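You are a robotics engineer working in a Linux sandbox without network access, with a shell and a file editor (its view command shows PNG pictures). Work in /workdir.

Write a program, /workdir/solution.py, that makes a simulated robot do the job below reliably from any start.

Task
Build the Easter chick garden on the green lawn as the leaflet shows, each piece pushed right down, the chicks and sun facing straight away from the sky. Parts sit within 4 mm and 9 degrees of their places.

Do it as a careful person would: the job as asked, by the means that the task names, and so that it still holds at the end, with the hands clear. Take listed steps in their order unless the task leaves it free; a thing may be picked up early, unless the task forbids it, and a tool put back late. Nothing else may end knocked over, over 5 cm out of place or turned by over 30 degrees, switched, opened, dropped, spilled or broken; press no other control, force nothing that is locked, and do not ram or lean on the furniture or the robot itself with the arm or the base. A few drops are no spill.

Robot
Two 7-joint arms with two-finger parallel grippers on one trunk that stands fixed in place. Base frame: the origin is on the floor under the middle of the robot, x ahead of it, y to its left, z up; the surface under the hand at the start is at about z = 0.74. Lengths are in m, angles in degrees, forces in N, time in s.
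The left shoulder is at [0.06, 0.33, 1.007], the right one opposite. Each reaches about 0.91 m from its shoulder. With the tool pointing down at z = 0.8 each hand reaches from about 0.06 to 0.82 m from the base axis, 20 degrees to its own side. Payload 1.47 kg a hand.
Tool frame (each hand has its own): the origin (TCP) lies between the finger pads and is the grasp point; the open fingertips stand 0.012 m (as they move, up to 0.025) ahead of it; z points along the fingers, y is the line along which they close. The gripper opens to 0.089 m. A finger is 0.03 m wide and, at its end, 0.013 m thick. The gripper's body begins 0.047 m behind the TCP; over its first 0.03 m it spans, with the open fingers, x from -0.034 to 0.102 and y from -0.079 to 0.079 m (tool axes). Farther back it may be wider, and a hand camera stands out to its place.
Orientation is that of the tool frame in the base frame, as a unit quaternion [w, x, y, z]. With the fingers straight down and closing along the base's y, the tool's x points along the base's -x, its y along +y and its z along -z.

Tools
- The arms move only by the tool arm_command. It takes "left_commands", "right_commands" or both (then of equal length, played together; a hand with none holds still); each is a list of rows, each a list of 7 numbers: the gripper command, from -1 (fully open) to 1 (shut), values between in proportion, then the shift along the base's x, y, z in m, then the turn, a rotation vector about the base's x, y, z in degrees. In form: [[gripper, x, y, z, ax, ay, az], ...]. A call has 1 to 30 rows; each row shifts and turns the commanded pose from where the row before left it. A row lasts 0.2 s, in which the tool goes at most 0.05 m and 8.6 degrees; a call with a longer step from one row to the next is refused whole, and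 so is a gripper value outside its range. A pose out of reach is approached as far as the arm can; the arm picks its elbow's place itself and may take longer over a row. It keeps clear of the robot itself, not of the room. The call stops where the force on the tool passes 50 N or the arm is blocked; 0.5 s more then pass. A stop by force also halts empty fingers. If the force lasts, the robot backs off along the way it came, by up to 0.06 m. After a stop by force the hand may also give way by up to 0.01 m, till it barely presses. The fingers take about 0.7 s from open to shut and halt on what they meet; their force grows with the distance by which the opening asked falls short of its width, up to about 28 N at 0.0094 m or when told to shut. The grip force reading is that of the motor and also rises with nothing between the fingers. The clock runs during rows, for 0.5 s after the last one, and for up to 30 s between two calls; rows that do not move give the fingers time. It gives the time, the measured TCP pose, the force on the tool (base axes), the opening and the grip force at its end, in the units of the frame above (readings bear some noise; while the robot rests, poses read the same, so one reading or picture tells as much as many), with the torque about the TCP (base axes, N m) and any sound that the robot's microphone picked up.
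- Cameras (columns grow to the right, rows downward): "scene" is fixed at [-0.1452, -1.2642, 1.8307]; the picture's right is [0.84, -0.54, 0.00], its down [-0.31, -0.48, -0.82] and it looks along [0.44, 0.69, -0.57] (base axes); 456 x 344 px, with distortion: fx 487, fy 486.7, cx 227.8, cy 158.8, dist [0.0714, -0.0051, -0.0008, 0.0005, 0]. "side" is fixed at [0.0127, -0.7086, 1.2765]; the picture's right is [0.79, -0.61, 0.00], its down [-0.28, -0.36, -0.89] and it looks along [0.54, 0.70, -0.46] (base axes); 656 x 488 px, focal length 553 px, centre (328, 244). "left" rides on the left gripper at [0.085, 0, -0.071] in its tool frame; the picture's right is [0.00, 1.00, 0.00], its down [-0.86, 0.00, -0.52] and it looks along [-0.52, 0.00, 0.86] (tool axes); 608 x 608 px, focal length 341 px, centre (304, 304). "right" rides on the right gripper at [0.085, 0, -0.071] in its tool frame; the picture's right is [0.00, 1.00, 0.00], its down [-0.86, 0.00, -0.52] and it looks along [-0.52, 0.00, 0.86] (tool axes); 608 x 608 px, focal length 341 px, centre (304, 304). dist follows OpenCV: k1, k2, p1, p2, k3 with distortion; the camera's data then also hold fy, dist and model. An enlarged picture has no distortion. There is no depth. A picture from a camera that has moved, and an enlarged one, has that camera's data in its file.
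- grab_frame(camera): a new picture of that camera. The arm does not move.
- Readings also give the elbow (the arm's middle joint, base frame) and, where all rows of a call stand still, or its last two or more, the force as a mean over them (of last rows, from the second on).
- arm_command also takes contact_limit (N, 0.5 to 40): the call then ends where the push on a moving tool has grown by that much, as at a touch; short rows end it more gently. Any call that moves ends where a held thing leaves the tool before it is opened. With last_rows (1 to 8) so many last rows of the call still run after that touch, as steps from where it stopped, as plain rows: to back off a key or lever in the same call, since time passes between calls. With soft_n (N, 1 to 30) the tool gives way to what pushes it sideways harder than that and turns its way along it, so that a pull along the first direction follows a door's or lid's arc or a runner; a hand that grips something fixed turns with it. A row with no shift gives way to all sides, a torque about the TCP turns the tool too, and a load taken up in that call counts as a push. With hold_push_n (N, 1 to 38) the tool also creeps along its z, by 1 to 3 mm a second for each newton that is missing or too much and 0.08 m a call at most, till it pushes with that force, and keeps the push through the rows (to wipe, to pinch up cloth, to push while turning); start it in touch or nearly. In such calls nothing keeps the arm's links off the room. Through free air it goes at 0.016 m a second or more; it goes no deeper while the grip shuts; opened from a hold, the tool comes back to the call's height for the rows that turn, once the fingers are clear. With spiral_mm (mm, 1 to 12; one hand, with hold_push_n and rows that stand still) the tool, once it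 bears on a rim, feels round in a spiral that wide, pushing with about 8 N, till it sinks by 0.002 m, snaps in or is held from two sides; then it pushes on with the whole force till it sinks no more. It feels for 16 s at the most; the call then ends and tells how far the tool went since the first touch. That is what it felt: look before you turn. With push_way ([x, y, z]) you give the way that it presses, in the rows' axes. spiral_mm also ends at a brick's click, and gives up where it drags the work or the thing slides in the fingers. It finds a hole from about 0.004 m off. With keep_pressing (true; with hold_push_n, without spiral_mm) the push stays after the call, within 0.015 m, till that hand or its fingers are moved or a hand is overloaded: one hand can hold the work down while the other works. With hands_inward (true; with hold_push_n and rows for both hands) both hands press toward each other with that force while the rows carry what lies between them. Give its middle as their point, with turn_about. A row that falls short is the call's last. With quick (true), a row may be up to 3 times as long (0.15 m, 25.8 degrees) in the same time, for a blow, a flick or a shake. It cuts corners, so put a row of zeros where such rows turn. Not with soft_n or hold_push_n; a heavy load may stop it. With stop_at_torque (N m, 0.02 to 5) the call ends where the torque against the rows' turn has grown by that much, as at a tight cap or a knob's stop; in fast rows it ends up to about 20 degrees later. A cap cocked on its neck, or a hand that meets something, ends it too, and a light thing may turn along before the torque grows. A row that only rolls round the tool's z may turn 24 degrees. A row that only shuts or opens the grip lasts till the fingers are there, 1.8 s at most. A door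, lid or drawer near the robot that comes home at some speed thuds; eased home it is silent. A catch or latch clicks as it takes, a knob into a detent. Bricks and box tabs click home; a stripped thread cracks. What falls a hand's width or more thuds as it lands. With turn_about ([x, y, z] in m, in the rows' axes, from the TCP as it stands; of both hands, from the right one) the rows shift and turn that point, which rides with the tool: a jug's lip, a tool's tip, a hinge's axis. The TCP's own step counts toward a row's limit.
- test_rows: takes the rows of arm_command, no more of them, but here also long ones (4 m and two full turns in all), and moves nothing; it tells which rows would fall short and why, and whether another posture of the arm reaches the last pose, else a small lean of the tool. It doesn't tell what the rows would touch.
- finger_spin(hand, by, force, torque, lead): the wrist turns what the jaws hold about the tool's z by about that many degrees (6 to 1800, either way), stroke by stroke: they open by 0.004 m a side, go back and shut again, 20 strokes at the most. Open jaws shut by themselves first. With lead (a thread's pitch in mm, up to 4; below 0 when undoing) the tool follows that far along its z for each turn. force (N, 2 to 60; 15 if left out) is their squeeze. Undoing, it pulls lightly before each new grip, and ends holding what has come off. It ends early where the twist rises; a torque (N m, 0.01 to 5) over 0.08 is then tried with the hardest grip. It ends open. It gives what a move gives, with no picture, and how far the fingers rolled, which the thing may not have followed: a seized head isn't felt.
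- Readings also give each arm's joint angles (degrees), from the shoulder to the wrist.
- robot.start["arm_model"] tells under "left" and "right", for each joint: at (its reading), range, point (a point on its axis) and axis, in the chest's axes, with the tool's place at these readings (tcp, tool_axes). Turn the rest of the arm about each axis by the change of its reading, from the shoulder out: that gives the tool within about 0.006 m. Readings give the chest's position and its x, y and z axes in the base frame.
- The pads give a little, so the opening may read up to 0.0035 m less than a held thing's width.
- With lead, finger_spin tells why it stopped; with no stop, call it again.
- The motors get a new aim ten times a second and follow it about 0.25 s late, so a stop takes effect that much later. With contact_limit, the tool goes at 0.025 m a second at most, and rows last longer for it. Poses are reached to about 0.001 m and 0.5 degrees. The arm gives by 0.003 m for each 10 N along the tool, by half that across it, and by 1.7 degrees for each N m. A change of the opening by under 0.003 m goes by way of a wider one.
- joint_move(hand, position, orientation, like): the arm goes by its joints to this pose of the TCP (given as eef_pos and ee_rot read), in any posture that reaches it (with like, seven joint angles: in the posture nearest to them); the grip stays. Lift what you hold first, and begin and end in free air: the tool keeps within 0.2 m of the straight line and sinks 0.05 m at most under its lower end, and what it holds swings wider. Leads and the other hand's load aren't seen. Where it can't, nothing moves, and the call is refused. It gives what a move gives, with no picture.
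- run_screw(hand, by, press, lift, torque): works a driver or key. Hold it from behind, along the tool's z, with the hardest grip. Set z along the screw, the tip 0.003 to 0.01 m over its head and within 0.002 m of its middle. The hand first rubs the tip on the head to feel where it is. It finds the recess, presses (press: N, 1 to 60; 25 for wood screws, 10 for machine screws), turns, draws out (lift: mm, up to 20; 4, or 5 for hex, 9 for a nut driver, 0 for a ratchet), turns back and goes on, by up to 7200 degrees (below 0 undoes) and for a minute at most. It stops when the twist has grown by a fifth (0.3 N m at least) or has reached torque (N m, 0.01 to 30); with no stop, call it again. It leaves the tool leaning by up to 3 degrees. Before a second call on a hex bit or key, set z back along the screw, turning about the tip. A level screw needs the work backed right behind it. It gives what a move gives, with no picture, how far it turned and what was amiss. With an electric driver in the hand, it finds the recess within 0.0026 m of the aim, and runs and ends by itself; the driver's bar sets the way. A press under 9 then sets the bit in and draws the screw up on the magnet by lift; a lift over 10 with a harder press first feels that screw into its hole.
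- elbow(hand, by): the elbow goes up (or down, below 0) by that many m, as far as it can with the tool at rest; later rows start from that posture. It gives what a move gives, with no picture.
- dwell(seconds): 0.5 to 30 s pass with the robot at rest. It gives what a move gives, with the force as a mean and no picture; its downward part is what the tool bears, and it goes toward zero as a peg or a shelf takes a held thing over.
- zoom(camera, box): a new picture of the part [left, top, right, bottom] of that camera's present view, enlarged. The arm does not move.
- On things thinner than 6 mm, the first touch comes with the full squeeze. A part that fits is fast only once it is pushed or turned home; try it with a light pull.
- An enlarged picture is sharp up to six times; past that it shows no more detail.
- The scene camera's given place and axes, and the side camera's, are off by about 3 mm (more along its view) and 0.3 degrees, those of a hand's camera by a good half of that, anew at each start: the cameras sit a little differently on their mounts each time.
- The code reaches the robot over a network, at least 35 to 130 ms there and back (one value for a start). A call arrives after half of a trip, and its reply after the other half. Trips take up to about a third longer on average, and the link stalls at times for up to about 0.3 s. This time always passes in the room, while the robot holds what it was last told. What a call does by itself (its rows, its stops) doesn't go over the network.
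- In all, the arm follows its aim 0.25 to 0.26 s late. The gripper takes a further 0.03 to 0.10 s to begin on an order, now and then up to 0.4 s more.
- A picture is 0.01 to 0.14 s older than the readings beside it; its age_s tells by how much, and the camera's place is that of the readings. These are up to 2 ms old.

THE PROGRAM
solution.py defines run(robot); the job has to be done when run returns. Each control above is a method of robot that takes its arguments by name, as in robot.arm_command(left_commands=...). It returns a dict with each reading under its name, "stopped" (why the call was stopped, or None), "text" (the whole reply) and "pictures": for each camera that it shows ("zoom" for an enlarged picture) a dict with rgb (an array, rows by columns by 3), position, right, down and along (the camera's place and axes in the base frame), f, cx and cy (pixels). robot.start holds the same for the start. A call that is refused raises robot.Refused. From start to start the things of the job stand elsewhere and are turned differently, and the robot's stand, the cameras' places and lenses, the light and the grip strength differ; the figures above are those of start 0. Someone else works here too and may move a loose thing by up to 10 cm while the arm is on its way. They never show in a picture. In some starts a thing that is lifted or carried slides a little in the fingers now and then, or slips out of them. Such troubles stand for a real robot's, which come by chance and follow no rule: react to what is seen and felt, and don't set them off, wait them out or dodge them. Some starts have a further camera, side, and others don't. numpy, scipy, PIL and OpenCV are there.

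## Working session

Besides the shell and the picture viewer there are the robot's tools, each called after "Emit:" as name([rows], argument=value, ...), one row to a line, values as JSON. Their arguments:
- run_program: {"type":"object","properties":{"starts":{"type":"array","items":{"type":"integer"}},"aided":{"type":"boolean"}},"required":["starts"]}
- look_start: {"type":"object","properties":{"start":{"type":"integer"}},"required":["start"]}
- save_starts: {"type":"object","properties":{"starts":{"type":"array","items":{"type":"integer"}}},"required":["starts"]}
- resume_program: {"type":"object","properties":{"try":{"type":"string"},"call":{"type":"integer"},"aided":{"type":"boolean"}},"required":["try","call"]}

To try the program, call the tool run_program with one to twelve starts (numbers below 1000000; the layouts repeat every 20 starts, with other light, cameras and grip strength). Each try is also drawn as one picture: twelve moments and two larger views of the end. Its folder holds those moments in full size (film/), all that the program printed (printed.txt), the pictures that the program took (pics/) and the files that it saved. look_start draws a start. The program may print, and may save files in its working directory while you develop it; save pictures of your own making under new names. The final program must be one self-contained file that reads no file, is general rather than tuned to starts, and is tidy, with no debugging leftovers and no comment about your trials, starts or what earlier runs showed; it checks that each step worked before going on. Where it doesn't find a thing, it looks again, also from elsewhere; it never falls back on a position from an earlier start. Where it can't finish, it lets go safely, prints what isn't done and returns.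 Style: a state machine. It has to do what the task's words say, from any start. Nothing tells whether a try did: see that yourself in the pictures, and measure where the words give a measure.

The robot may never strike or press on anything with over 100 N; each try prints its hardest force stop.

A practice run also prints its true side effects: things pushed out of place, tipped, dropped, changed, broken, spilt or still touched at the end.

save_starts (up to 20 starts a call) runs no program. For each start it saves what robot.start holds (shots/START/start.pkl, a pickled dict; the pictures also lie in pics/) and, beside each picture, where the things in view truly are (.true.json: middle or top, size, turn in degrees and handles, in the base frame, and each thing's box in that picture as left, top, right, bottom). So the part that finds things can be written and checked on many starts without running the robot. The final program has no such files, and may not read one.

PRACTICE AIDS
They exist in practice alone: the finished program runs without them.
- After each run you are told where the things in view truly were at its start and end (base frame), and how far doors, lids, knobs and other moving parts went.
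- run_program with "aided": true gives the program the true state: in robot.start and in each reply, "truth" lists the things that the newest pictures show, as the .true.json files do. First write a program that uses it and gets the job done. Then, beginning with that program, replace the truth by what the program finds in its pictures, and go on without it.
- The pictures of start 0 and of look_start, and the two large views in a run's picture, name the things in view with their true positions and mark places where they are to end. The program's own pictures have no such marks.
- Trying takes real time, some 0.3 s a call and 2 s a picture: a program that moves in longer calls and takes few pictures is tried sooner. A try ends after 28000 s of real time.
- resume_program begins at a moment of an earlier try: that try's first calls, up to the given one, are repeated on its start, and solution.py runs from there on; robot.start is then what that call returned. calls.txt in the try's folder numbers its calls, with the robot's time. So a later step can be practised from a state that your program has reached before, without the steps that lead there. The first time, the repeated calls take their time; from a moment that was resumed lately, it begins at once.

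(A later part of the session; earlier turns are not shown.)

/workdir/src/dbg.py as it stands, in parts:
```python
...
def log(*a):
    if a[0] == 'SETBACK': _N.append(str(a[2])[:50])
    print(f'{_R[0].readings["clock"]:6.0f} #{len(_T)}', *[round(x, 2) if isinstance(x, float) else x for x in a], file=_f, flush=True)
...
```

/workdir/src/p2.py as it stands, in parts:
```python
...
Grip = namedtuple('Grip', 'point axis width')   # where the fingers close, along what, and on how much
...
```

```bash
cd /workdir; sed -n 1,260p src/p7.py
```

```text
# ---------------------------------------------------------------- the job

MAX_TRIES = 8        # at each place
MAX_SEARCHES = 2     # in vain, for each piece
MAX_SETBACKS = 30    # in all


class Place:
    """One line of the leaflet, and the piece that fills it."""

    def __init__(self, kind, position, angle):
        self.kind, self.pose = kind, shift(*position) @ turn('z', angle)
        self.piece, self.done = None, False
        self.waiting = False        # till another piece has been seated
        self.in_the_way = False     # of a fallen piece, so that its own goes back to the tray for a while
        self.tries, self.searches, self.tried_grasps = 0, 0, []

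    def rests_on(self, other):
        return (self.pose[:2, 3] == other.pose[:2, 3]).all() and self.pose[2, 3] > other.pose[2, 3]


def seat(arm, target, hover):
    """Brings the held piece by way of the hover offset to a hole or slot and pushes it right down.

    Tells whether it got there.
    """
    kind, hold = arm.hold.kind, arm.hold.pose
    half = kind.solid.high[0] if kind.flat else 0
    tip = np.array([half, 0, -kind.depth])
    slant = max(3, np.degrees(np.arctan(4.5 / half))) if kind.flat else 0

    def at(depth, along=0, across=0, slant=0):
        """The tool's pose that has the peg's tip, or the tab's leading corner, this deep."""
        return target @ shift(half + along, across, -depth) @ turn('y', slant) @ shift(*-tip) @ inv(hold)

    def position():
        return apply(inv(target) @ arm.pose @ hold, tip) - (half, 0, 0)

    def enter():
        """Tries spot after spot till the tip sinks in. A touch well above the surface ends that."""
        arm.travel(above)
        if arm.feel(at(kind.depth - LIFT, *aims[0], slant), step=5, limit=8) and position()[2] > LIFT:
            log('touched very early', position())
            return False
        for number, aim in enumerate(aims):
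            start = at(-3.5, *aim, slant)
            if all(arm.feel(start, step=step, limit=5) and position()[2] > 5 for step in (4, 1.5)):
                log('touched early', position())
                return False
            arm.settle(start, apply(hold, tip), (.8, .3, 1.5) if kind.flat else (.6, .6, 1.5))
            before = position()
            touched = arm.feel(shift(z=-5.5 - position()[2]) @ arm.pose, step=1, limit=3)
            log('  probe', aim, before, '->', position(), touched, arm.reading('ft_force'))
            if position()[2] < -2.2:
                return True
            if position()[2] > 2 and number:
                return False
        return False

    def push():
        if kind.flat:
            across = position()[1]
            touched = arm.feel(at(5, 1.2, across, slant), at(9, 1.2, across), at(12, 0, across), step=1, limit=12)
            log('  level', position(), touched, arm.reading('ft_force'))
        for limit in (8, 12):
            touched = arm.feel(shift(z=-kind.depth - 4.5 - position()[2]) @ arm.pose, step=1.2, limit=limit)
            height = (inv(target) @ arm.pose @ hold)[2, 3]
            log('  push', (inv(target) @ arm.pose @ hold)[:3, 3], touched, arm.reading('ft_force'))
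            if height < 2:
                break
        return -4 < height < kind.depth - 4.5

    if kind.flat:
        aims = [(-2.5, across) for across in (0, .5, -.5, 0, 1, -1, 1.6, -1.6)]
    else:
        aims = [(0, 0), (0, 0), (1.6, 0), (-1.6, 0), (0, 1.6), (0, -1.6)]
    above = shift(*hover) @ at(kind.depth, *aims[0], slant)
    if not (enter() and push()):
        arm.move(shift(z=max(0, LIFT - kind.depth - position()[2])) @ arm.pose, above, step=4)
        return False
    if (load := arm.reading('ft_force')[2]) > 2:
        arm.send([np.r_[0, 0, .3 * load, 0, 0, 0], STILL, STILL])
    return True


class Gardener:
    """The state machine. Each state is a method that returns the next state."""

    def __init__(self, robot):
        self.robot, link = robot, Link(robot)
        self.arms = Arm(link, 'left'), Arm(link, 'right')
        self.places = [Place(*line) for line in LEAFLET]
        self.relief = None
        self.place = None           # the place being filled
        self.arm = self.arms[0]     # the arm at work
        self.plan = None            # what the last state has worked out for the next
        self.attempts = 0           # at getting the held piece anywhere
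        self.doubt = False          # whether the held piece may sit otherwise than thought
        self.shaken = False         # whether the lawn may have been pushed along

    def run(self):
        state, setbacks = self.survey, 0
        while state and setbacks < MAX_SETBACKS:
            try:
                state = state()
            except (Setback, self.robot.Refused) as setback:
                log('SETBACK', state.__name__, setback)
                print(f'Setback in {state.__name__}: {setback}')
                state, setbacks = self.recover, setbacks + 1
        if state:
            self.give_up()
        for place in self.places:
            if not place.done:
                print(f'Not done: the {place.kind.name} at {place.pose[:2, 3]} on the lawn')

    # ---- helpers

    @property
    def piece(self):
        return self.place.piece

    @property
    def helper(self):
        return self.arms[self.arm is self.arms[0]]

    def others(self, place):
        return [other.piece for other in self.places if other is not place]

    def planner(self):
        return Planner((self.arm, self.helper), self.place, self.others(self.place), self.relief)

    def turn_to(self, piece):
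        """Gives the work to the arm on the piece's side, with the other one out of its way."""
        self.arm = self.arms[int(piece.middle[1] < self.arm.lawn[1, 3])]
        self.helper.park()

    def show(self, heading):
        """The helper's picture of the held piece, in the working hand's tool frame."""
        arm, solid = self.arm, self.place.kind.solid
        arm.travel(shift(z=5) @ arm.raised(tool_pose((STATION, 30 * arm.side, arm.ceiling + 65), heading)), still=3)
        view = self.helper.look(apply(arm.pose @ arm.hold.pose, solid.middle), solid.radius + 20)
        view.pose = inv(arm.pose) @ view.pose
        view.screens = [(arm.shape[0], np.eye(4))]
        return view

    def judge(self, place, views):
        """A place's piece as the working arm's views show it, and whether it sits right."""
        kind, target = place.kind, self.arm.lawn @ place.pose
        attitudes = np.array([target @ yaw for yaw in yaws(kind, 0 if kind.flat else 180)])
        voted = attitudes[vote(kind.solid, views, attitudes, floor=0).argmax()]
        starts = [target, voted] if abs(wrap(yaw_of(inv(target) @ voted), kind.period or 360)) > 8 else [target]
        found = max((match(kind, start, views, self.others(place), (1, 1, 3, 2, 2, 10)) for start in starts),
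                    key=lambda piece: piece.support)
        error = inv(target) @ found.pose
        right = (found.support > .25 and norm(error[:2, 3]) < 3.5 and error[2, 3] < 2.8 and lean_of(error) < 6.5
                 and abs(wrap(yaw_of(error), kind.period or 360)) < 4.5)
        log('check' if right else 'FAULT', kind.name, len(views), error[:3, 3], rotvec(error), round(found.support, 2), truth(found))
        if not right: save(kind, found.pose, views)
        return found, right

    def examine(self, place):
        """A close look from all sides decides whether a place is done."""
        self.turn_to(place.piece)
        views = self.arm.look_round(place.piece.middle, place.kind.solid.radius + 25)
        place.done = self.judge(place, views)[1]
        if not place.done:
            place.piece.support = 0

    # ---- states

    def survey(self):
        """Finds the lawn, calibrates both hand cameras on its holes and finds the pieces."""
        views, pieces = [], []
        for arm in self.arms:
            arm.park()
        for arm in self.arms:
            for x, y in ((530, 0), (530, 150), (530, -150), (620, 0), (450, 0)):
                own = arm.look_from(np.array([x, y * arm.side, TABLE_HEIGHT + LAWN_HEIGHT]), [(20, 70)], 320)
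                if own and (lawn := match_lawn(own[0])) is not None:
                    break
            else:
                raise Setback('the lawn was not found')
            own += arm.look_over(lawn[:3, 3])
            lawn, mount, misfit = calibrate(own, lawn)
            log('lawn', arm.name, lawn[:3, 3], rotvec(turn('z', 90) @ lawn), mount[:3, 3], rotvec(mount), round(misfit, 3), len(own))
            if misfit > .3:
                raise Setback('the lawn could not be measured')
            arm.lawn, arm.mount = lawn, mount
            views += own
        level = np.mean([arm.lawn[2, 3] for arm in self.arms]) - LAWN_HEIGHT + TRAY_HEIGHT
        for kind in (SKY, BODY, HEAD, SUN, NEST, EGG, WICKET, RED, PURPLE, PINK, PANEL):
            pieces += search(kind, views, level, pieces, sum(place.kind is kind for place in self.places))
        log('found', len(pieces), [(p.kind.name[:9], *p.pose[:3, 3].round().astype(int).tolist(), round(yaw_of(p.pose))) for p in pieces])
        if not pieces:
            raise Setback('no piece was found')
        self.relief = Relief(self.arm.lawn, views, pieces)
        for place in self.places:
            target = self.arm.lawn @ place.pose
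            place.piece = min((piece for piece in pieces if piece.kind is place.kind),
                              key=lambda piece: norm(piece.middle - target[:3, 3]), default=Piece(place.kind, target))
            pieces = [piece for piece in pieces if piece is not place.piece]
        return self.choose

    def choose(self):
        """Turns to a piece that has to be looked for, else to the next place in the leaflet's order."""
        left = [place for place in self.places if not place.done and place.searches < MAX_SEARCHES]
        lost = [place for place in left if place.piece.support < SEEN]
        ready = [place for place in left if place.tries < MAX_TRIES and not place.waiting
                 and (place.in_the_way or all(other.done for other in self.places if place.rests_on(other)))]
        ready.sort(key=lambda place: -place.in_the_way * (1 + place.pose[2, 3]))
        if not lost + ready:
            return self.review
        self.place = (lost + ready)[0]
        log('==', self.place.kind.name, self.place.pose[:3, 3], 'lost' if lost else '', self.place.tries)
        return self.realign if lost else self.pick

    def realign(self):
        """Measures the lawn anew. If it has slid, the trays and all pieces have gone with it."""
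        arm, helper = self.arm, self.helper
        arm.travel(arm.raised(arm.rest))
        pieces = [place.piece for place in self.places]
        lawn, support = relocate(helper.lawn, helper.look_at_lawn(helper.lawn[:3, 3]), pieces)
        change = lawn @ inv(helper.lawn)
        log('realign', (inv(helper.lawn) @ lawn)[:3, 3], rotvec(change), support)
        if support > SURE and not is_near(lawn, helper.lawn, 1.3, .6):
            arm.lawn, helper.lawn = change @ arm.lawn, lawn
            self.relief.follow(change)
            for piece in pieces:
                piece.pose, piece.home = change @ piece.pose, None if piece.home is None else change @ piece.home
        self.shaken = False
        if not arm.hold:
            helper.park()
            return self.find
        helper.take_post()
        return self.carry

    def find(self):
        """Looks for the piece round where it was last known, then all over the table."""
        piece, others = self.piece, self.others(self.place)
        self.place.searches += 1
        found = piece
        for everywhere in (False, True):
            if everywhere:
                self.arm.park()
                views = [view for arm in self.arms for view in arm.look_over(arm.lawn[:3, 3])]
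                hint = seek(Piece(piece.kind, self.arm.lawn), 500, views, others, self.relief)
            else:
                self.turn_to(piece)
                spot = np.r_[piece.middle[:2], self.relief.under(piece.middle) + 20]
                hint = seek(piece, 120, self.arm.look_round(spot, 170), others, self.relief)
            if hint.support > SEEN / 2:
                self.turn_to(hint)
                views = self.arm.look_round(hint.middle, piece.kind.solid.radius + 35)
                found = max(found, seek(hint, 30, views, others, self.relief), key=lambda piece: piece.support)
                save(piece.kind, found.pose, views)
                dump(self, views)
                log('found', found.middle, 'up', found.pose[:3, 2], 'front', -found.pose[:3, 1], found.support, truth(found))
            if found.support > .45:
                break
        if found.support < SURE:
```

```bash
cd /workdir; sed -n 261,500p src/p7.py
```

```text
            raise Setback(f'the {piece.kind.name} was not found')
        hover = (found.points[:, 2] - self.relief.under(found.points)).min()
        piece.pose = shift(z=-hover * (abs(hover) < 3 and not found.standing)) @ found.pose
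        piece.support = found.support
        self.place.searches -= 1
        return self.choose

    def pick(self):
        """Takes the piece, with the arm and the grasp that suit the rest of its way best."""
        piece, kind = self.piece, self.place.kind
        if lean_of(piece.pose) < 5:
            piece.pose = upright(piece.pose, kind.grips[0].point)
        planner = self.planner()
        arm, grasp = planner.picking()
        if grasp is None:
            return self.make_room
        self.place.tries += 1
        self.arm, goal = arm, piece.pose @ inv(grasp.hold.pose)
        standoff = goal @ shift(z=-STANDOFF)
        self.place.tried_grasps.append(goal)
        self.helper.take_post()
        arm.set_opening(grasp.opening)
        arm.travel(arm.raised(shift(z=20) @ standoff), still=3)
        view = arm.look(piece.middle, kind.solid.radius + 25)
        seen = match(kind, piece.pose, [view], self.others(self.place), (1, 1, .05, .1, .1, 1))
        log('pick', arm.name, 'cost', grasp.cost, 'heading', arm.heading, 'lean', lean_of(goal @ DOWN), grasp.hold.grip, grasp.grounded, 'seen', view.shows(piece.middle), (inv(piece.pose) @ seen.pose)[:3, 3], seen.support)
        if piece.standing and view.shows(piece.middle) and seen.support < SEEN and self.place.tries < 3:
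            piece.support = 0
            return self.choose
        piece.support, support = 0, piece.support
        for other in self.others(self.place):
            if not other.standing and norm(other.middle - piece.middle) < 100:
                other.support = 0
        arm.move(standoff)
        arm.settle(standoff, (0, 0, GRASP_DEPTH), (1.5, 1, 3))
        above = shift(z=3 * grasp.grounded) @ goal
        if all(arm.feel(above, step=step, limit=6) and not arm.is_at(above) for step in (5, 2)):
            raise Setback('the fingers met something on the way down')
        arm.settle(above, (0, 0, GRASP_DEPTH), (1, .6, 1))
        if grasp.grounded:
            arm.skim(grasp.hold.grip.width)
        arm.take(grasp.hold._replace(pose=inv(arm.pose) @ piece.pose))
        piece.support, self.attempts = support, 0
        self.shaken = not piece.standing
        self.doubt = self.shaken and not arm.hold.by_edges
        if piece.standing:
            self.place.tried_grasps.pop()
        hover = planner.ascent(goal, arm.hold)[1]
        arm.move(shift(z=LIFT) @ arm.pose, shift(*hover) @ arm.pose, step=4, still=0)
        return self.carry

    def make_room(self):
        """Marks the seated pieces that keep the hands from this one. If there are none, it has to wait."""
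        loose = [place.piece for place in self.places if not place.done and place is not self.place]
        grasp = None if self.place.in_the_way else Planner(self.arms, self.place, loose, self.relief).picking()[1]
        blocking = []
        if grasp:
            pose = self.piece.pose @ inv(grasp.hold.pose)
            blocking = [place for place in self.places if place.done and not self.place.rests_on(place)
                        and clearance(pose, grasp.opening, place.piece.points, way_out(pose)) < 4]
        for place in self.places:
            if any(place is other or place.rests_on(other) and place.done for other in blocking):
                place.done, place.in_the_way = False, True
        log('no room', [place.kind.name for place in self.places if place.in_the_way])
        self.place.waiting = not blocking
        return self.choose

    def carry(self):
        """Decides where the held piece goes next."""
        arm, planner, options = self.arm, self.planner(), [(1000, None, self.put_down)]
        if self.doubt and arm.hold.by_edges:
            return self.put_down
        if self.attempts < 4:
            options.append((*planner.placing(arm, arm.hold, arm.heading), self.insert))
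        if self.attempts < 6 and min(options, key=first)[0] > (500 if self.piece.standing else 45):
            options.append((*planner.parking(arm, arm.hold, arm.heading), self.restore))
            if self.attempts < 4:
                options.append((*planner.passing(arm, arm.hold), self.hand_over))
        cost, self.plan, state = min(options, key=first)
        log('carry', state.__name__, [round(float(o[0]), 1) for o in options], self.doubt)
        if self.shaken and state in (self.insert, self.restore):
            return self.realign
        return self.inspect if self.doubt and state != self.put_down else state

    def inspect(self):
        """Measures, from two sides with the helper's camera, how the piece sits in the fingers."""
        arm, (kind, _, guess) = self.arm, self.arm.hold

        def bother(heading):
            front = tool_pose((0, 0, 0), heading)[:3, :3] @ guess[:3, :3] @ (0, -1, 0)
            return abs(heading - arm.heading) + (400 * front[1] * arm.side if kind.period == 360 else 0)

        self.helper.take_post()
        middle = min(np.array([90, 180, 270]) * arm.side, key=bother)
        headings = sorted((middle - 45, middle + 45), key=lambda heading: abs(heading - arm.heading))
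        views = [self.show(heading) for heading in headings]
        if kind.flat:
            attitudes = [shift(z=GRASP_DEPTH) @ turn('y', angle) @ shift(z=-GRASP_DEPTH) @ guess
                         for angle in span(45, min(4, 250 / norm(kind.solid.high)))]
            offsets = grid(span(21, 1.5), [0], span(21, 1.5))
            votes, which = best_vote(kind.solid, views, attitudes, offsets)
            starts, freedom = [moved(attitudes[which[votes.argmax()]], offsets)[votes.argmax()]], (5, .02, 5, .02, 10, .02)
        else:
            cells = apply(guess, kind.core) + grid(span(18, 3), span(6, 3), span(18, 3))
            starts = [climb(kind.solid, views, np.array([guess] * 8), (5, 3, 1.5))[0], *likely_poses(kind, cells, views)]
            freedom = 5, 5, 5, 10, 10, 10 if kind.period else .1
        fits = [fit(kind.solid, kind.twin(start, guess), views, [], freedom) for start in (guess, *starts)]
        log('   fits', [(round(float(s), 2), round(norm(rotvec(inv(guess) @ p)))) for p, s in fits])
        pose, support = max(fits, key=lambda f: f[1] + .05 * np.trace(guess[:3, :3].T @ f[0][:3, :3]))
        change = inv(guess) @ pose
        log('held', change[:3, 3], rotvec(change), round(support, 2), 'gap', arm.gap)
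        save(kind, pose, views)
        if support > SURE:
            arm.hold, self.doubt = arm.hold._replace(pose=pose), False
        else:
            self.attempts += 3
        return self.carry

    def insert(self):
        """Seats the piece in its place."""
        return self.check if self.leave_in(self.plan) else self.carry

    def restore(self):
        """Seats the piece in its tray again."""
        if not self.leave_in(self.plan):
            return self.carry
        self.piece.support = 0
        self.place.waiting, self.place.in_the_way = self.place.in_the_way, False
        return self.choose

    def leave_in(self, target):
        hold = self.arm.hold
        if not seat(self.arm, target, self.planner().ascent(target @ inv(hold.pose), hold)[1]):
            self.attempts, self.doubt, self.shaken = self.attempts + 1, True, self.attempts == 1
            return False
        self.piece.pose = target
        self.arm.let_go()
        return True

    def hand_over(self):
        """The other hand takes the piece in a grasp that suits its place."""
        giver, taker, (give, grasp) = self.arm, self.helper, self.plan
        between = giver.hold.pose @ inv(grasp.hold.pose)
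        self.attempts, self.doubt = self.attempts + 1, True
        self.place.tried_grasps.append(give)
        taker.set_opening(grasp.opening)
        giver.travel(give, still=0)
        taker.travel(give @ between @ shift(z=-130), still=0)
        log('hand over', giver.reading('joint angles'), taker.reading('joint angles'), grasp.hold.grip, giver.gap, lean_of(between))
        goal = taker.lawn @ inv(giver.lawn) @ giver.pose @ between
        try:
            taker.move(goal @ shift(z=-STANDOFF), step=20)
            taker.settle(goal @ shift(z=-STANDOFF), (0, 0, GRASP_DEPTH), (1, 1, 3))
            if all(taker.feel(goal, step=step, limit=5) and not taker.is_at(goal) for step in (5, 2)):
                raise Setback('the fingers met something at the hand-over')
            taker.settle(goal, (0, 0, GRASP_DEPTH), (1, .7, 1.5))
            log('  at', (inv(goal) @ taker.pose)[:3, 3], taker.link.readings['text'][-200:].replace('\n', ' '))
            taker.take(grasp.hold._replace(pose=inv(taker.pose) @ goal @ grasp.hold.pose))
        except Setback:
            taker.let_go()
            taker.move(taker.pose @ shift(z=-80), exact=False)
            raise
        self.arm = taker
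        giver.let_go()
        giver.move(giver.pose @ shift(z=-80), exact=False)
        taker.travel(taker.raised(taker.rest))
        return self.carry

    def put_down(self):
        """Lays the piece down in the open, to be taken anew."""
        arm, hold = self.arm, self.arm.hold
        pose = self.planner().laying(arm, hold)
        arm.travel(shift(z=30) @ pose, exact=False)
        arm.feel(shift(z=-4) @ pose, step=2, limit=4)
        self.piece.pose, self.piece.support = arm.pose @ hold.pose, 0
        arm.let_go()
        return self.choose

    def check(self):
        """Both cameras look at the piece that has just been seated."""
        arm, helper, piece = self.arm, self.helper, self.piece
        arm.travel(arm.raised(shift(z=30) @ arm.pose), still=3)
        views = [each.look(piece.middle, piece.kind.solid.radius + 25) for each in (arm, helper)]
        views[1].pose = arm.lawn @ inv(helper.lawn) @ views[1].pose
        views[1].screens.append(arm.shape)
        self.place.done = all(view.shows(piece.middle) for view in views) and self.judge(self.place, views)[1]
        if not self.place.done:
            self.examine(self.place)
        for place in self.places:
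            place.waiting = False
        return self.choose

    def review(self):
        """Looks the whole garden over; what has been disturbed is done again."""
        self.helper.park()
        views = self.arm.look_from(self.arm.lawn[:3, 3] + (0, 0, 20), ((10, 40), (60, 55), (10, 75)), 330, 190)
        doubtful = [place for place in self.places if place.done and not self.judge(place, views)[1]]
        for place in doubtful:
            self.examine(place)
        if any(not place.done and place.tries < MAX_TRIES for place in doubtful):
            return self.choose
        for arm in self.arms:
            arm.park()
        return None

    def recover(self):
        """Gets the hands clear after a setback. A piece that has left the fingers has to be looked for."""
        arm, hold = self.arm, self.arm.hold
        if hold:
            self.piece.pose, arm.hold = arm.pose @ hold.pose, None
            arm.send([STILL] * 3)
            log('gap', arm.gap, 'at', arm.pose[:3, 3])
            if arm.grips(hold):
                arm.hold, self.attempts, self.doubt = hold, self.attempts + 2, True
                arm.move(shift(z=LIFT) @ arm.pose, step=4, exact=False)
                self.helper.take_post()
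                return self.carry
            self.piece.support = 0
        if not arm.is_at(arm.raised(arm.pose)):
            arm.let_go()
        return self.choose if self.relief else self.survey

    def give_up(self):
        """Sets down whatever is held where it is, and lifts the hands."""
        for arm in self.arms:
            with suppress(Setback, self.robot.Refused):
                if arm.hold:
                    arm.feel(shift(z=arm.lawn[2, 3] - LAWN_HEIGHT - arm.pose[2, 3]) @ arm.pose, step=4, limit=4)
            with suppress(Setback, self.robot.Refused):
                arm.let_go()
                arm.park()


def run(robot):
    Gardener(robot).run()
```

```bash
cd /workdir; cat > dev/lg.sh <<'EOF'
# usage: lg.sh run from to
awk -v a=${2:-0} -v b=${3:-99999} '$1>=a && $1<=b' runs/$1/log.txt | cut -c1-${W:-190} | grep -v "  seek\|found 20\|probe\|level\| lawn \|push\|untwist\| fits \|check \|   cost" | sed 's/Grip(point=//; s/axis=//; s/array//; s/  */ /g; s/np.float64//g'
EOF
for s in 54 59 60 61; do echo "--- $s"; grep -n "FORCED\|SETBACK\|no room" runs/018_start$s/log.txt | cut -c1-150 | sed 's/  */ /g'; done
```

```text
--- 54
62: 399 #185 FORCED DROP pink tulip 0.81 [ 617.4 -139.4 997.7]
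63: 402 #187 SETBACK carry forced
73: 491 #216 no room ['egg', 'sun', 'sky']
95: 659 #272 SETBACK restore the right arm fell short
252: 1694 #702 FORCED DROP chick head 0.86 [544.2 -6.3 969.2]
253: 1696 #704 SETBACK carry forced
263: 1781 #733 no room []
275: 1822 #754 no room []
287: 1855 #772 no room []
300: 1916 #796 no room []
313: 1957 #818 no room []
326: 1998 #838 no room []
339: 2044 #861 no room []
353: 2090 #887 no room []
--- 59
8: 134 #44 FORCED DROP nest 0.93 [593.6 -4.3 965.9]
9: 136 #46 SETBACK carry forced
76: 559 #226 FORCED DROP purple tulip 0.62 [ 593.3 -131.4 999.1]
77: 562 #228 SETBACK carry forced
162: 1052 #450 FORCED DROP chick head -0.12 [ 470. -340.2 842. ]
163: 1055 #452 SETBACK carry forced
184: 1226 #518 FORCED DROP chick head 0.46 [ 595.9 -198.3 970.2]
185: 1229 #520 SETBACK carry forced
197: 1317 #551 no room []
202: 1349 #562 FORCED DROP wicket 0.38 [ 566.3 123.5 1001.1]
203: 1352 #564 SETBACK carry forced
215: 1446 #596 no room ['chick body', 'chick head']
302: 2122 #848 no room []
307: 2149 #858 FORCED DROP fence panel 0.5 [476.3 170. 998.5]
308: 2151 #860 SETBACK carry forced
336: 2387 #942 no room []
349: 2437 #964 no room []
354: 2456 #973 FORCED DROP fence panel 0.69 [574.5 169.4 998.1]
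355: 2458 #975 SETBACK carry forced
385: 2667 #1047 no room []
398: 2709 #1071 no room []
--- 60
8: 137 #48 FORCED DROP nest 0.08 [554.5 194.9 968. ]
9: 139 #50 SETBACK carry forced
62: 492 #207 FORCED DROP red tulip 0.44 [ 621.4 -188.6 1000.9]
63: 495 #209 SETBACK carry forced
137: 976 #424 FORCED DROP chick body -0.06 [ 670.5 -259.7 851.3]
138: 979 #426 SETBACK carry forced
175: 1351 #557 FORCED DROP chick head 0.5 [ 556.1 -144.3 971.9]
176: 1354 #559 SETBACK carry forced
190: 1449 #592 no room ['chick body']
193: 1449 #592 no room ['chick body']
197: 1449 #592 no room ['chick body']
208: 1510 #616 no room ['chick body']
212: 1510 #616 no room ['chick body']
226: 1576 #644 no room ['chick body']
230: 1576 #644 no room ['chick body']
242: 1622 #664 no room ['chick body']
246: 1622 #664 no room ['chick body']
251: 1643 #673 FORCED DROP fence panel 0.48 [475.8 116.5 999.7]
252: 1645 #675 SETBACK carry forced
275: 1858 #745 no room ['chick body']
279: 1858 #745 no room ['chick body']
291: 1898 #766 no room ['chick body']
295: 1898 #766 no room ['chick body']
307: 1976 #803 no room ['chick body']
311: 1976 #803 no room ['chick body']
--- 61
43: 297 #134 FORCED DROP red tulip 0.3 [ 628.1 -257.8 999.8]
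44: 299 #136 SETBACK carry forced
135: 832 #395 FORCED DROP chick head 0.89 [ 529.9 -125.6 969.2]
136: 834 #397 SETBACK carry forced
207: 1346 #600 FORCED DROP fence panel -0.27 [506.3 278.5 869.3]
208: 1348 #602 SETBACK carry forced
241: 1627 #697 SETBACK pick the fingers did not close on the piece as they should
256: 1878 #776 SETBACK pick the fingers did not close on the piece as they should
267: 2104 #847 SETBACK find the fence panel was not found
280: 2356 #922 SETBACK pick the fingers did not close on the piece as they should
295: 2613 #1003 SETBACK pick the fingers did not close on the piece as they should
310: 2877 #1084 SETBACK pick the fingers did not close on the piece as they should
325: 3138 #1164 SETBACK pick the fingers did not close on the piece as they should
338: 3400 #1242 SETBACK pick the fingers did not close on the piece as they should
353: 3663 #1322 SETBACK pick the fingers did not close on the piece as they should
377: 3965 #1427 FORCED DROP fence panel 0.51 [590.6 51.2 994.3]
378: 3967 #1429 SETBACK carry forced
```

```bash
cd /workdir; echo 54; sh dev/lg.sh 018_start54 399 720; sh dev/lg.sh 018_start54 1690 1790; echo 59; sh dev/lg.sh 018_start59 1220 1330; sh dev/lg.sh 018_start59 1440 1460;  sh dev/lg.sh 018_start59 2050 2130; echo 60; sh dev/lg.sh 018_start60 970 1452
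```

```text
54
 399 #185 FORCED DROP pink tulip 0.81 [ 617.4 -139.4 997.7]
 402 #187 SETBACK carry forced
 403 #188 gap 0.3 at [ 617.4 -139.5 997.7]
 403 #188 == pink tulip [55. 60. 0.] lost 1
 432 #197 realign [ 0.1 -0.1 -0. ] [ 0. -0. -0.] 0.74
 491 #216 found [ 632.4 -143.3 789.5] up [-0.1 1. 0.2] front [-0.4 0.1 -0.9] 0.82 true [-0.4 0.3 -0.5] yaw 157 tilt 81
 491 #216 == pink tulip [55. 60. 0.] 1
 491 #216 no room ['egg', 'sun', 'sky']
 491 #216 == egg [-4. 50. 13.5] 1
 517 #219 pick left cost 0.0 heading 0.34 lean 0.0 (0, 0, 25), ([0., 1., 0.]), width=30) False seen True [ 0.8 -0.5 0. ] 0.76
 523 #223 gap 29.6 force [0.4, -0.6, 0.3]
 526 #224 carry restore [1000.0, inf, 45.7, inf] False
 544 #233 == egg [-4. 50. 13.5] lost 2
 573 #243 realign [ 0. -0.2 0. ] [-0. -0. 0.1] 0.85
 630 #262 found [460.5 211.9 782.9] up [0. 0.1 1. ] front [-0.6 -0.8 0.1] 0.89 true [-0.5 0.1 0.1] yaw -12 tilt 0
 630 #262 == sun [108. 68. 0.] 1
 645 #265 pick right cost 0.0 heading -90.0 lean 55.0 (0, 0, 102), (0, 1, 0), width=8) False seen True [ 0.2 0.1 -0. ] 0.23
 650 #269 gap 7.9 force [0.6, 0.4, -0.2]
 654 #270 carry restore [1000.0, inf, 60.6, inf] False
 658 #271 short right [700.8 210. 920.2] [ 85.9 33.4 -100.7] [ 5.3 -3.3 -5.1] [175.6, -68.4, -94.3, 71.7, -99.2, 49.7, 39.8]
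 659 #272 short right [700.8 210. 920.2] [ 82.5 33.3 -96.9] [ 5. -2.9 -4.7] [175.3, -73.8, -87.9, 72.5, -106.6, 53.9, 40.1]
 659 #272 SETBACK restore the right arm fell short
 660 #273 gap 7.9 at [ 690.2 164.9 1043.3]
 661 #274 short right [ 690.2 164.9 1071.3] [-16.1 0.6 10.8] [-0. 0. 0.] [175.3, -73.3, -87.4, 72.2, -105.8, 54.4, 39.5]
 662 #275 short right [ 690.2 164.9 1071.3] [-11.5 2.5 8.1] [-0. 0. 0.] [175.5, -73.0, -87.1, 71.5, -105.2, 54.6, 38.8]
 662 #275 carry restore [1000.0, inf, 59.8, inf] True
 663 #276 short right [ 691.3 162.3 1127.3] [-52.6 -0.5 40.2] [-0. 0. 0.] [175.4, -71.5, -88.5, 71.4, -103.4, 53.8, 38.9]
 664 #277 short right [ 691.3 162.3 1127.3] [-50.6 -0.3 38.6] [-0. 0. 0.] [175.4, -71.3, -88.3, 71.2, -103.2, 54.0, 38.6]
 676 #282 held [ 0.9 -0. -0.1] [-0.1 0. 1.8] 0.74 gap 7.9
 676 #282 carry restore [1000.0, inf, 60.8, inf] False
 707 #294 == sun [108. 68. 0.] lost 2
 1694 #702 FORCED DROP chick head 0.86 [544.2 -6.3 969.2]
 1696 #704 SETBACK carry forced
 1697 #705 gap 0.1 at [544.1 -6.4 969.2]
 1697 #705 == chick head [-72. -5. 44.3] lost 1
 1724 #714 realign [-0.1 0.2 0. ] [ 0. -0. -0.2] 0.82
 1781 #733 found [539.7 -6. 801.8] up [-0. 0.1 1. ] front [-1. 0.1 -0. ] 0.78 true [ -73.7 -331. -25.8] yaw -25 tilt 0
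 1781 #733 == chick head [-72. -5. 44.3] 1
 1781 #733 no room []
 1781 #733 == chick head [72. -5. 44.3] 0
59
 1220 #516 gap 29.7 force [0.2, 0.1, -0.1]
 1226 #518 FORCED DROP chick head 0.46 [ 595.9 -198.3 970.2]
 1229 #520 SETBACK carry forced
 1230 #521 gap 0.0 at [ 595.9 -198.3 970.2]
 1230 #521 == chick head [ 0. -40. 44.3] lost 1
 1256 #530 realign [ 0.6 -0.8 0. ] [ 0. -0. -0.1] 0.74
 1317 #551 found [ 588.5 -207.5 760.3] up [ 0.2 -0.1 1. ] front [-0.9 0.3 0.2] 0.79 true [-53.5 110.5 72.7] yaw 19 tilt 0
 1317 #551 == chick head [ 0. -40. 44.3] 1
 1317 #551 no room []
 1317 #551 == wicket [ 0. -98. 0.] 0
 1446 #596 found [528.1 123.4 781.3] up [-1. 0. 0.] front [-0. 0. -1.] 0.89 true [-0.1 0.6 0.7] yaw 1 tilt 90
 1446 #596 == wicket [ 0. -98. 0.] 1
 1446 #596 no room ['chick body', 'chick head']
 1446 #596 == chick head [-72. -5. 44.3] 1
 2054 #810 pick right cost 0.29 heading -14.59 lean 0.0 (0, 0, 23.5), ([-1., 0., 0.]), width=46) False seen True [-0.1 0.5 0. ] 0.82
 2061 #814 gap 45.9 force [0.2, -0.6, 0.0]
 2064 #815 carry insert [1000.0, 1.5] False
 2085 #828 == chick head [-72. -5. 44.3] 2
 2092 #830 pick right cost 0.0 heading -170.24 lean 0.0 (0, 0, 16.5), ([-1. , -0.3, 0. ]), width=31) False seen True [0.2 0.3 0. ] 0.78
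 2099 #835 gap 29.9 force [0.3, -0.5, 0.0]
 2103 #836 carry insert [1000.0, 0.1] False
 2122 #848 == chick head [ 0. -40. 44.3] 1
 2122 #848 no room []
 2122 #848 == fence panel [-88. -98. 0.] 0
60
 973 #423 gap 45.9 force [1.3, 0.6, 0.4]
 976 #424 FORCED DROP chick body -0.06 [ 670.5 -259.7 851.3]
 979 #426 SETBACK carry forced
 980 #427 gap 0.2 at [ 670.5 -259.7 851.2]
 985 #430 == chick body [ 0. -40. 0.] lost 1
 1013 #439 realign [-0. 0.3 0. ] [-0. -0. 0.1] 0.68
 1074 #458 found [ 679.7 -279.4 788.2] up [ 0.2 -0.7 0.7] front [-1. -0.2 0.2] 0.81 true [-138.7 183.4 7.8] yaw -5 tilt 0
 1074 #458 == chick body [ 0. -40. 0.] 1
 1100 #462 pick right cost 7.14 heading -168.64 lean 2.22 (0, 0, 20), ([0.7, 0. , 0.7]), width=43) False seen True [-0.3 -0.2 0. ] 0.72
 1109 #468 gap 45.2 force [-0.2, 0.1, -0.2]
 1112 #469 carry restore [1000.0, inf, 61.9, inf] True
 1141 #478 realign [-0.1 0.3 0. ] [-0. -0. 0.1] 0.72
 1145 #479 carry restore [1000.0, inf, 60.9, inf] True
 1155 #483 held [ 1.8 0.2 -1.6] [ 0.9 -1.3 -0.1] 0.77 gap 45.2
 1155 #483 carry restore [1000.0, inf, 53.5, inf] False
 1189 #496 == chick body [ 0. -40. 0.] lost 2
 1216 #505 realign [0.3 0.4 0. ] [ 0. -0. -0.] 0.67
 1274 #524 found [ 670.8 -260. 784.8] up [-0. -0. 1.] front [-0. -1. -0.] 0.8 true [-129.8 164. 11.2] yaw -88 tilt 0
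 1274 #524 == chick body [ 0. -40. 0.] 2
 1299 #529 pick right cost 0.29 heading -92.11 lean 0.0 (0, 0, 23.5), ([-1., 0., 0.]), width=46) False seen True [ 0.3 -0. 0. ] 0.78
 1309 #536 gap 46.7 force [0.1, -0.5, 0.1]
 1312 #537 carry insert [1000.0, 1.5] False
 1332 #548 == chick head [-72. -5. 44.3] 0
 1337 #550 pick right cost 0.0 heading -149.73 lean 0.0 (0, 0, 16.5), ([-1. , -0.3, 0. ]), width=31) False seen True [-0. -0.1 0. ] 0.78
 1344 #555 gap 30.1 force [-0.1, -0.8, 0.3]
 1351 #557 FORCED DROP chick head 0.5 [ 556.1 -144.3 971.9]
 1354 #559 SETBACK carry forced
 1355 #560 gap 0.3 at [ 556.1 -144.3 971.9]
 1355 #560 == chick head [-72. -5. 44.3] lost 1
 1382 #569 realign [0.3 0.4 0. ] [-0. -0. 0.] 0.72
 1449 #592 found [ 551.7 -145.9 803.4] up [-0. 0. 1.] front [-1. -0.1 -0. ] 0.85 true [ -85.7 -191.1 -27.4] yaw -37 tilt 0
 1449 #592 == chick head [-72. -5. 44.3] 1
 1449 #592 no room ['chick body']
 1449 #592 == chick body [72. -5. 0.] 1
 1449 #592 no room ['chick body']
 1449 #592 == chick head [-72. -5. 44.3] 1
 1449 #592 no room ['chick body']
 1449 #592 == chick head [ 0. -40. 44.3] 0
```

```bash
cd /workdir; sh dev/lg.sh 018_start61 1340 2360; ls runs/018_start61 | head -50; ls runs/018_start61/film runs/018_start61/pics | head
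```

```text
 1342 #599 gap 2.9 force [0.3, -1.7, 0.5]
 1346 #600 FORCED DROP fence panel -0.27 [506.3 278.5 869.3]
 1348 #602 SETBACK carry forced
 1349 #603 gap 0.0 at [506.2 278.5 869.1]
 1353 #606 == fence panel [-88. -98. 0.] lost 1
 1381 #615 realign [ 0.5 -0.2 -0. ] [ 0. -0. 0.2] 0.71
 1449 #634 found [505.7 296.4 787. ] up [ 0. -0.6 -0.8] front [ 0. 0.8 -0.6] 0.49 true [-0.7 4.6 10. ] yaw -1 tilt 37
 1449 #634 == fence panel [-88. -98. 0.] 1
 1484 #638 pick left cost 65.8 heading 180.34 lean 0.0 (0, 0, 19.5), (0, 0, 1), width=71) False seen True [-0.1 -0.2 0. ] 0.47
 1494 #642 gap 5.9 force [0.0, 2.0, 2.6]
 1498 #643 carry hand_over [1000.0, inf, inf, 53.4] True
 1508 #647 held [ -1.3 -0. -19. ] [ 0. -0.2 0. ] 0.31 gap 5.9
 1508 #647 carry hand_over [1000.0, inf, inf, 69.6] False
 1524 #650 hand over [11.8, 11.0, -33.7, 123.6, 73.8, 104.3, -137.4] [132.4, -64.3, -81.5, 125.2, 27.6, 12.2, -93.5] (44, 0, 24), (0, 1, 0), width=3) 5.9 165.13
 1532 #655 at [ 0.4 -0.6 -0.6] _elbow: [0.3278, -0.3754, 1.1306] right joints allow a turn about the tool's z of: [300.0, -150.0] chest position: [0.0002, 0.0, 1.0069] chest axes: [[1.0, 
 1538 #657 gap 5.6 force [2.4, -0.3, 0.1]
 1548 #662 carry insert [1000.0, 24.1] True
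 1568 #670 realign [20.5 1.1 0. ] [-0. -0. 0.3] 0.67
 1572 #671 carry insert [1000.0, 20.6] True
 1580 #675 held [-1.9 0. -7.5] [ 0. -1.9 0. ] 0.56 gap 5.6
 1580 #675 carry insert [1000.0, 5.3] False
 1605 #688 == fence panel [ 88. -98. 0.] 0
 1620 #692 pick left cost 0.0 heading 180.34 lean 0.0 (0, 0, 43.5), (0, 1, 0), width=3) False seen True [ 0.3 -1.1 -0. ] 0.51
 1627 #697 gap 0.0 force [-0.6, 0.3, 0.7]
 1627 #697 SETBACK pick the fingers did not close on the piece as they should
 1632 #700 == fence panel [ 88. -98. 0.] lost 1
 1661 #710 realign [0.3 0.2 0. ] [ 0. -0. 0.1] 0.66
 1720 #729 found [506.1 339. 782.7] up [-0. 0.1 -1. ] front [ 0. -1. -0.1] 0.32 true [148.9 -40. 4.3] yaw 174 tilt 3
 1844 #767 found [561.2 339.5 781.8] up [ 0. 0.1 -1. ] front [0. 1. 0.1] 0.33 true [ 93.8 -40.5 5.2] yaw 33 tilt 3
 1844 #767 == fence panel [ 88. -98. 0.] 1
 1872 #771 pick left cost 0.0 heading 180.58 lean 15.75 (-44, 0, -5), (0, 1, 0), width=3) False seen True [-0.3 -0.7 -0. ] 0.82
 1878 #776 gap 0.0 force [0.3, -0.4, 0.2]
 1878 #776 SETBACK pick the fingers did not close on the piece as they should
 1883 #779 == fence panel [ 88. -98. 0.] lost 2
 1911 #788 realign [ 0.1 0.3 -0. ] [ 0. -0. 0.1] 0.65
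 1969 #807 found [558.8 340. 781.5] up [ 0. 0. -1.] front [0. 1. 0.] 0.3 true [ 96.2 -41. 5.5] yaw 40 tilt 3
 2104 #847 found [558.8 340. 781.5] up [ 0. 0. -1.] front [0. 1. 0.] 0.3 true [ 96.2 -41. 5.5] yaw 40 tilt 3
 2104 #847 SETBACK find the fence panel was not found
 2104 #847 == fence panel [ 88. -98. 0.] lost 2
 2136 #856 realign [0.3 1.2 0. ] [-0. -0. 0.1] 0.6
 2192 #875 found [499.6 255.3 763.4] up [-0.7 0.1 0.7] front [ 0. -1. 0.1] 0.34 true [155.4 -1.3 23.6] yaw -2 tilt 3
 2322 #913 found [499.6 255.3 763.4] up [-0.7 0.1 0.7] front [ 0. -1. 0.1] 0.34 true [155.4 -1.3 23.6] yaw -2 tilt 3
 2322 #913 == fence panel [ 88. -98. 0.] 2
 2349 #917 pick left cost 0.0 heading 181.68 lean 35.3 (39, 0, 43.5), (0, 1, 0), width=3) False seen True [0.1 0.3 0. ] 0.69
 2356 #922 gap 0.0 force [-0.3, 0.6, 0.6]
 2356 #922 SETBACK pick the fingers did not close on the piece as they should
 2360 #925 == fence panel [ 88. -98. 0.] lost 3
calls.txt
dump_0391.0.pkl
dump_0926.0.pkl
dump_1080.0.pkl
dump_1448.7.pkl
dump_1719.8.pkl
dump_1844.0.pkl
dump_1969.3.pkl
dump_2104.4.pkl
dump_2191.7.pkl
dump_2321.7.pkl
dump_2453.6.pkl
dump_2582.7.pkl
dump_2705.5.pkl
dump_2838.7.pkl
dump_2965.5.pkl
dump_3098.7.pkl
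dump_3233.6.pkl
dump_3364.7.pkl
dump_3492.1.pkl
dump_3627.8.pkl
dump_3757.4.pkl
dump_3888.2.pkl
dump_4055.9.pkl
dump_4184.9.pkl
dump_4517.9.pkl
dump_4612.3.pkl
dump_4820.1.pkl
film
film.png
fit_0391.0_redtulip.jpg
fit_0473.5_redtulip.jpg
fit_0926.0_chickhead.jpg
fit_0977.8_chickhead.jpg
fit_1080.0_chickhead.jpg
fit_1161.9_chickhead.jpg
fit_1191.0_chickhead.jpg
fit_1448.7_fencepanel.jpg
fit_1507.5_fencepanel.jpg
fit_1580.3_fencepanel.jpg
fit_1719.8_fencepanel.jpg
fit_1844.0_fencepanel.jpg
fit_1969.3_fencepanel.jpg
fit_2104.4_fencepanel.jpg
fit_2191.7_fencepanel.jpg
fit_2321.7_fencepanel.jpg
fit_2453.6_fencepanel.jpg
fit_2582.7_fencepanel.jpg
fit_2705.5_fencepanel.jpg
fit_2838.7_fencepanel.jpg
runs/018_start61/film:
00_0s.png
01_113s.png
02_224s.png
03_456s.png
04_873s.png
05_1220s.png
06_1674s.png
07_2340s.png
08_3217s.png
```

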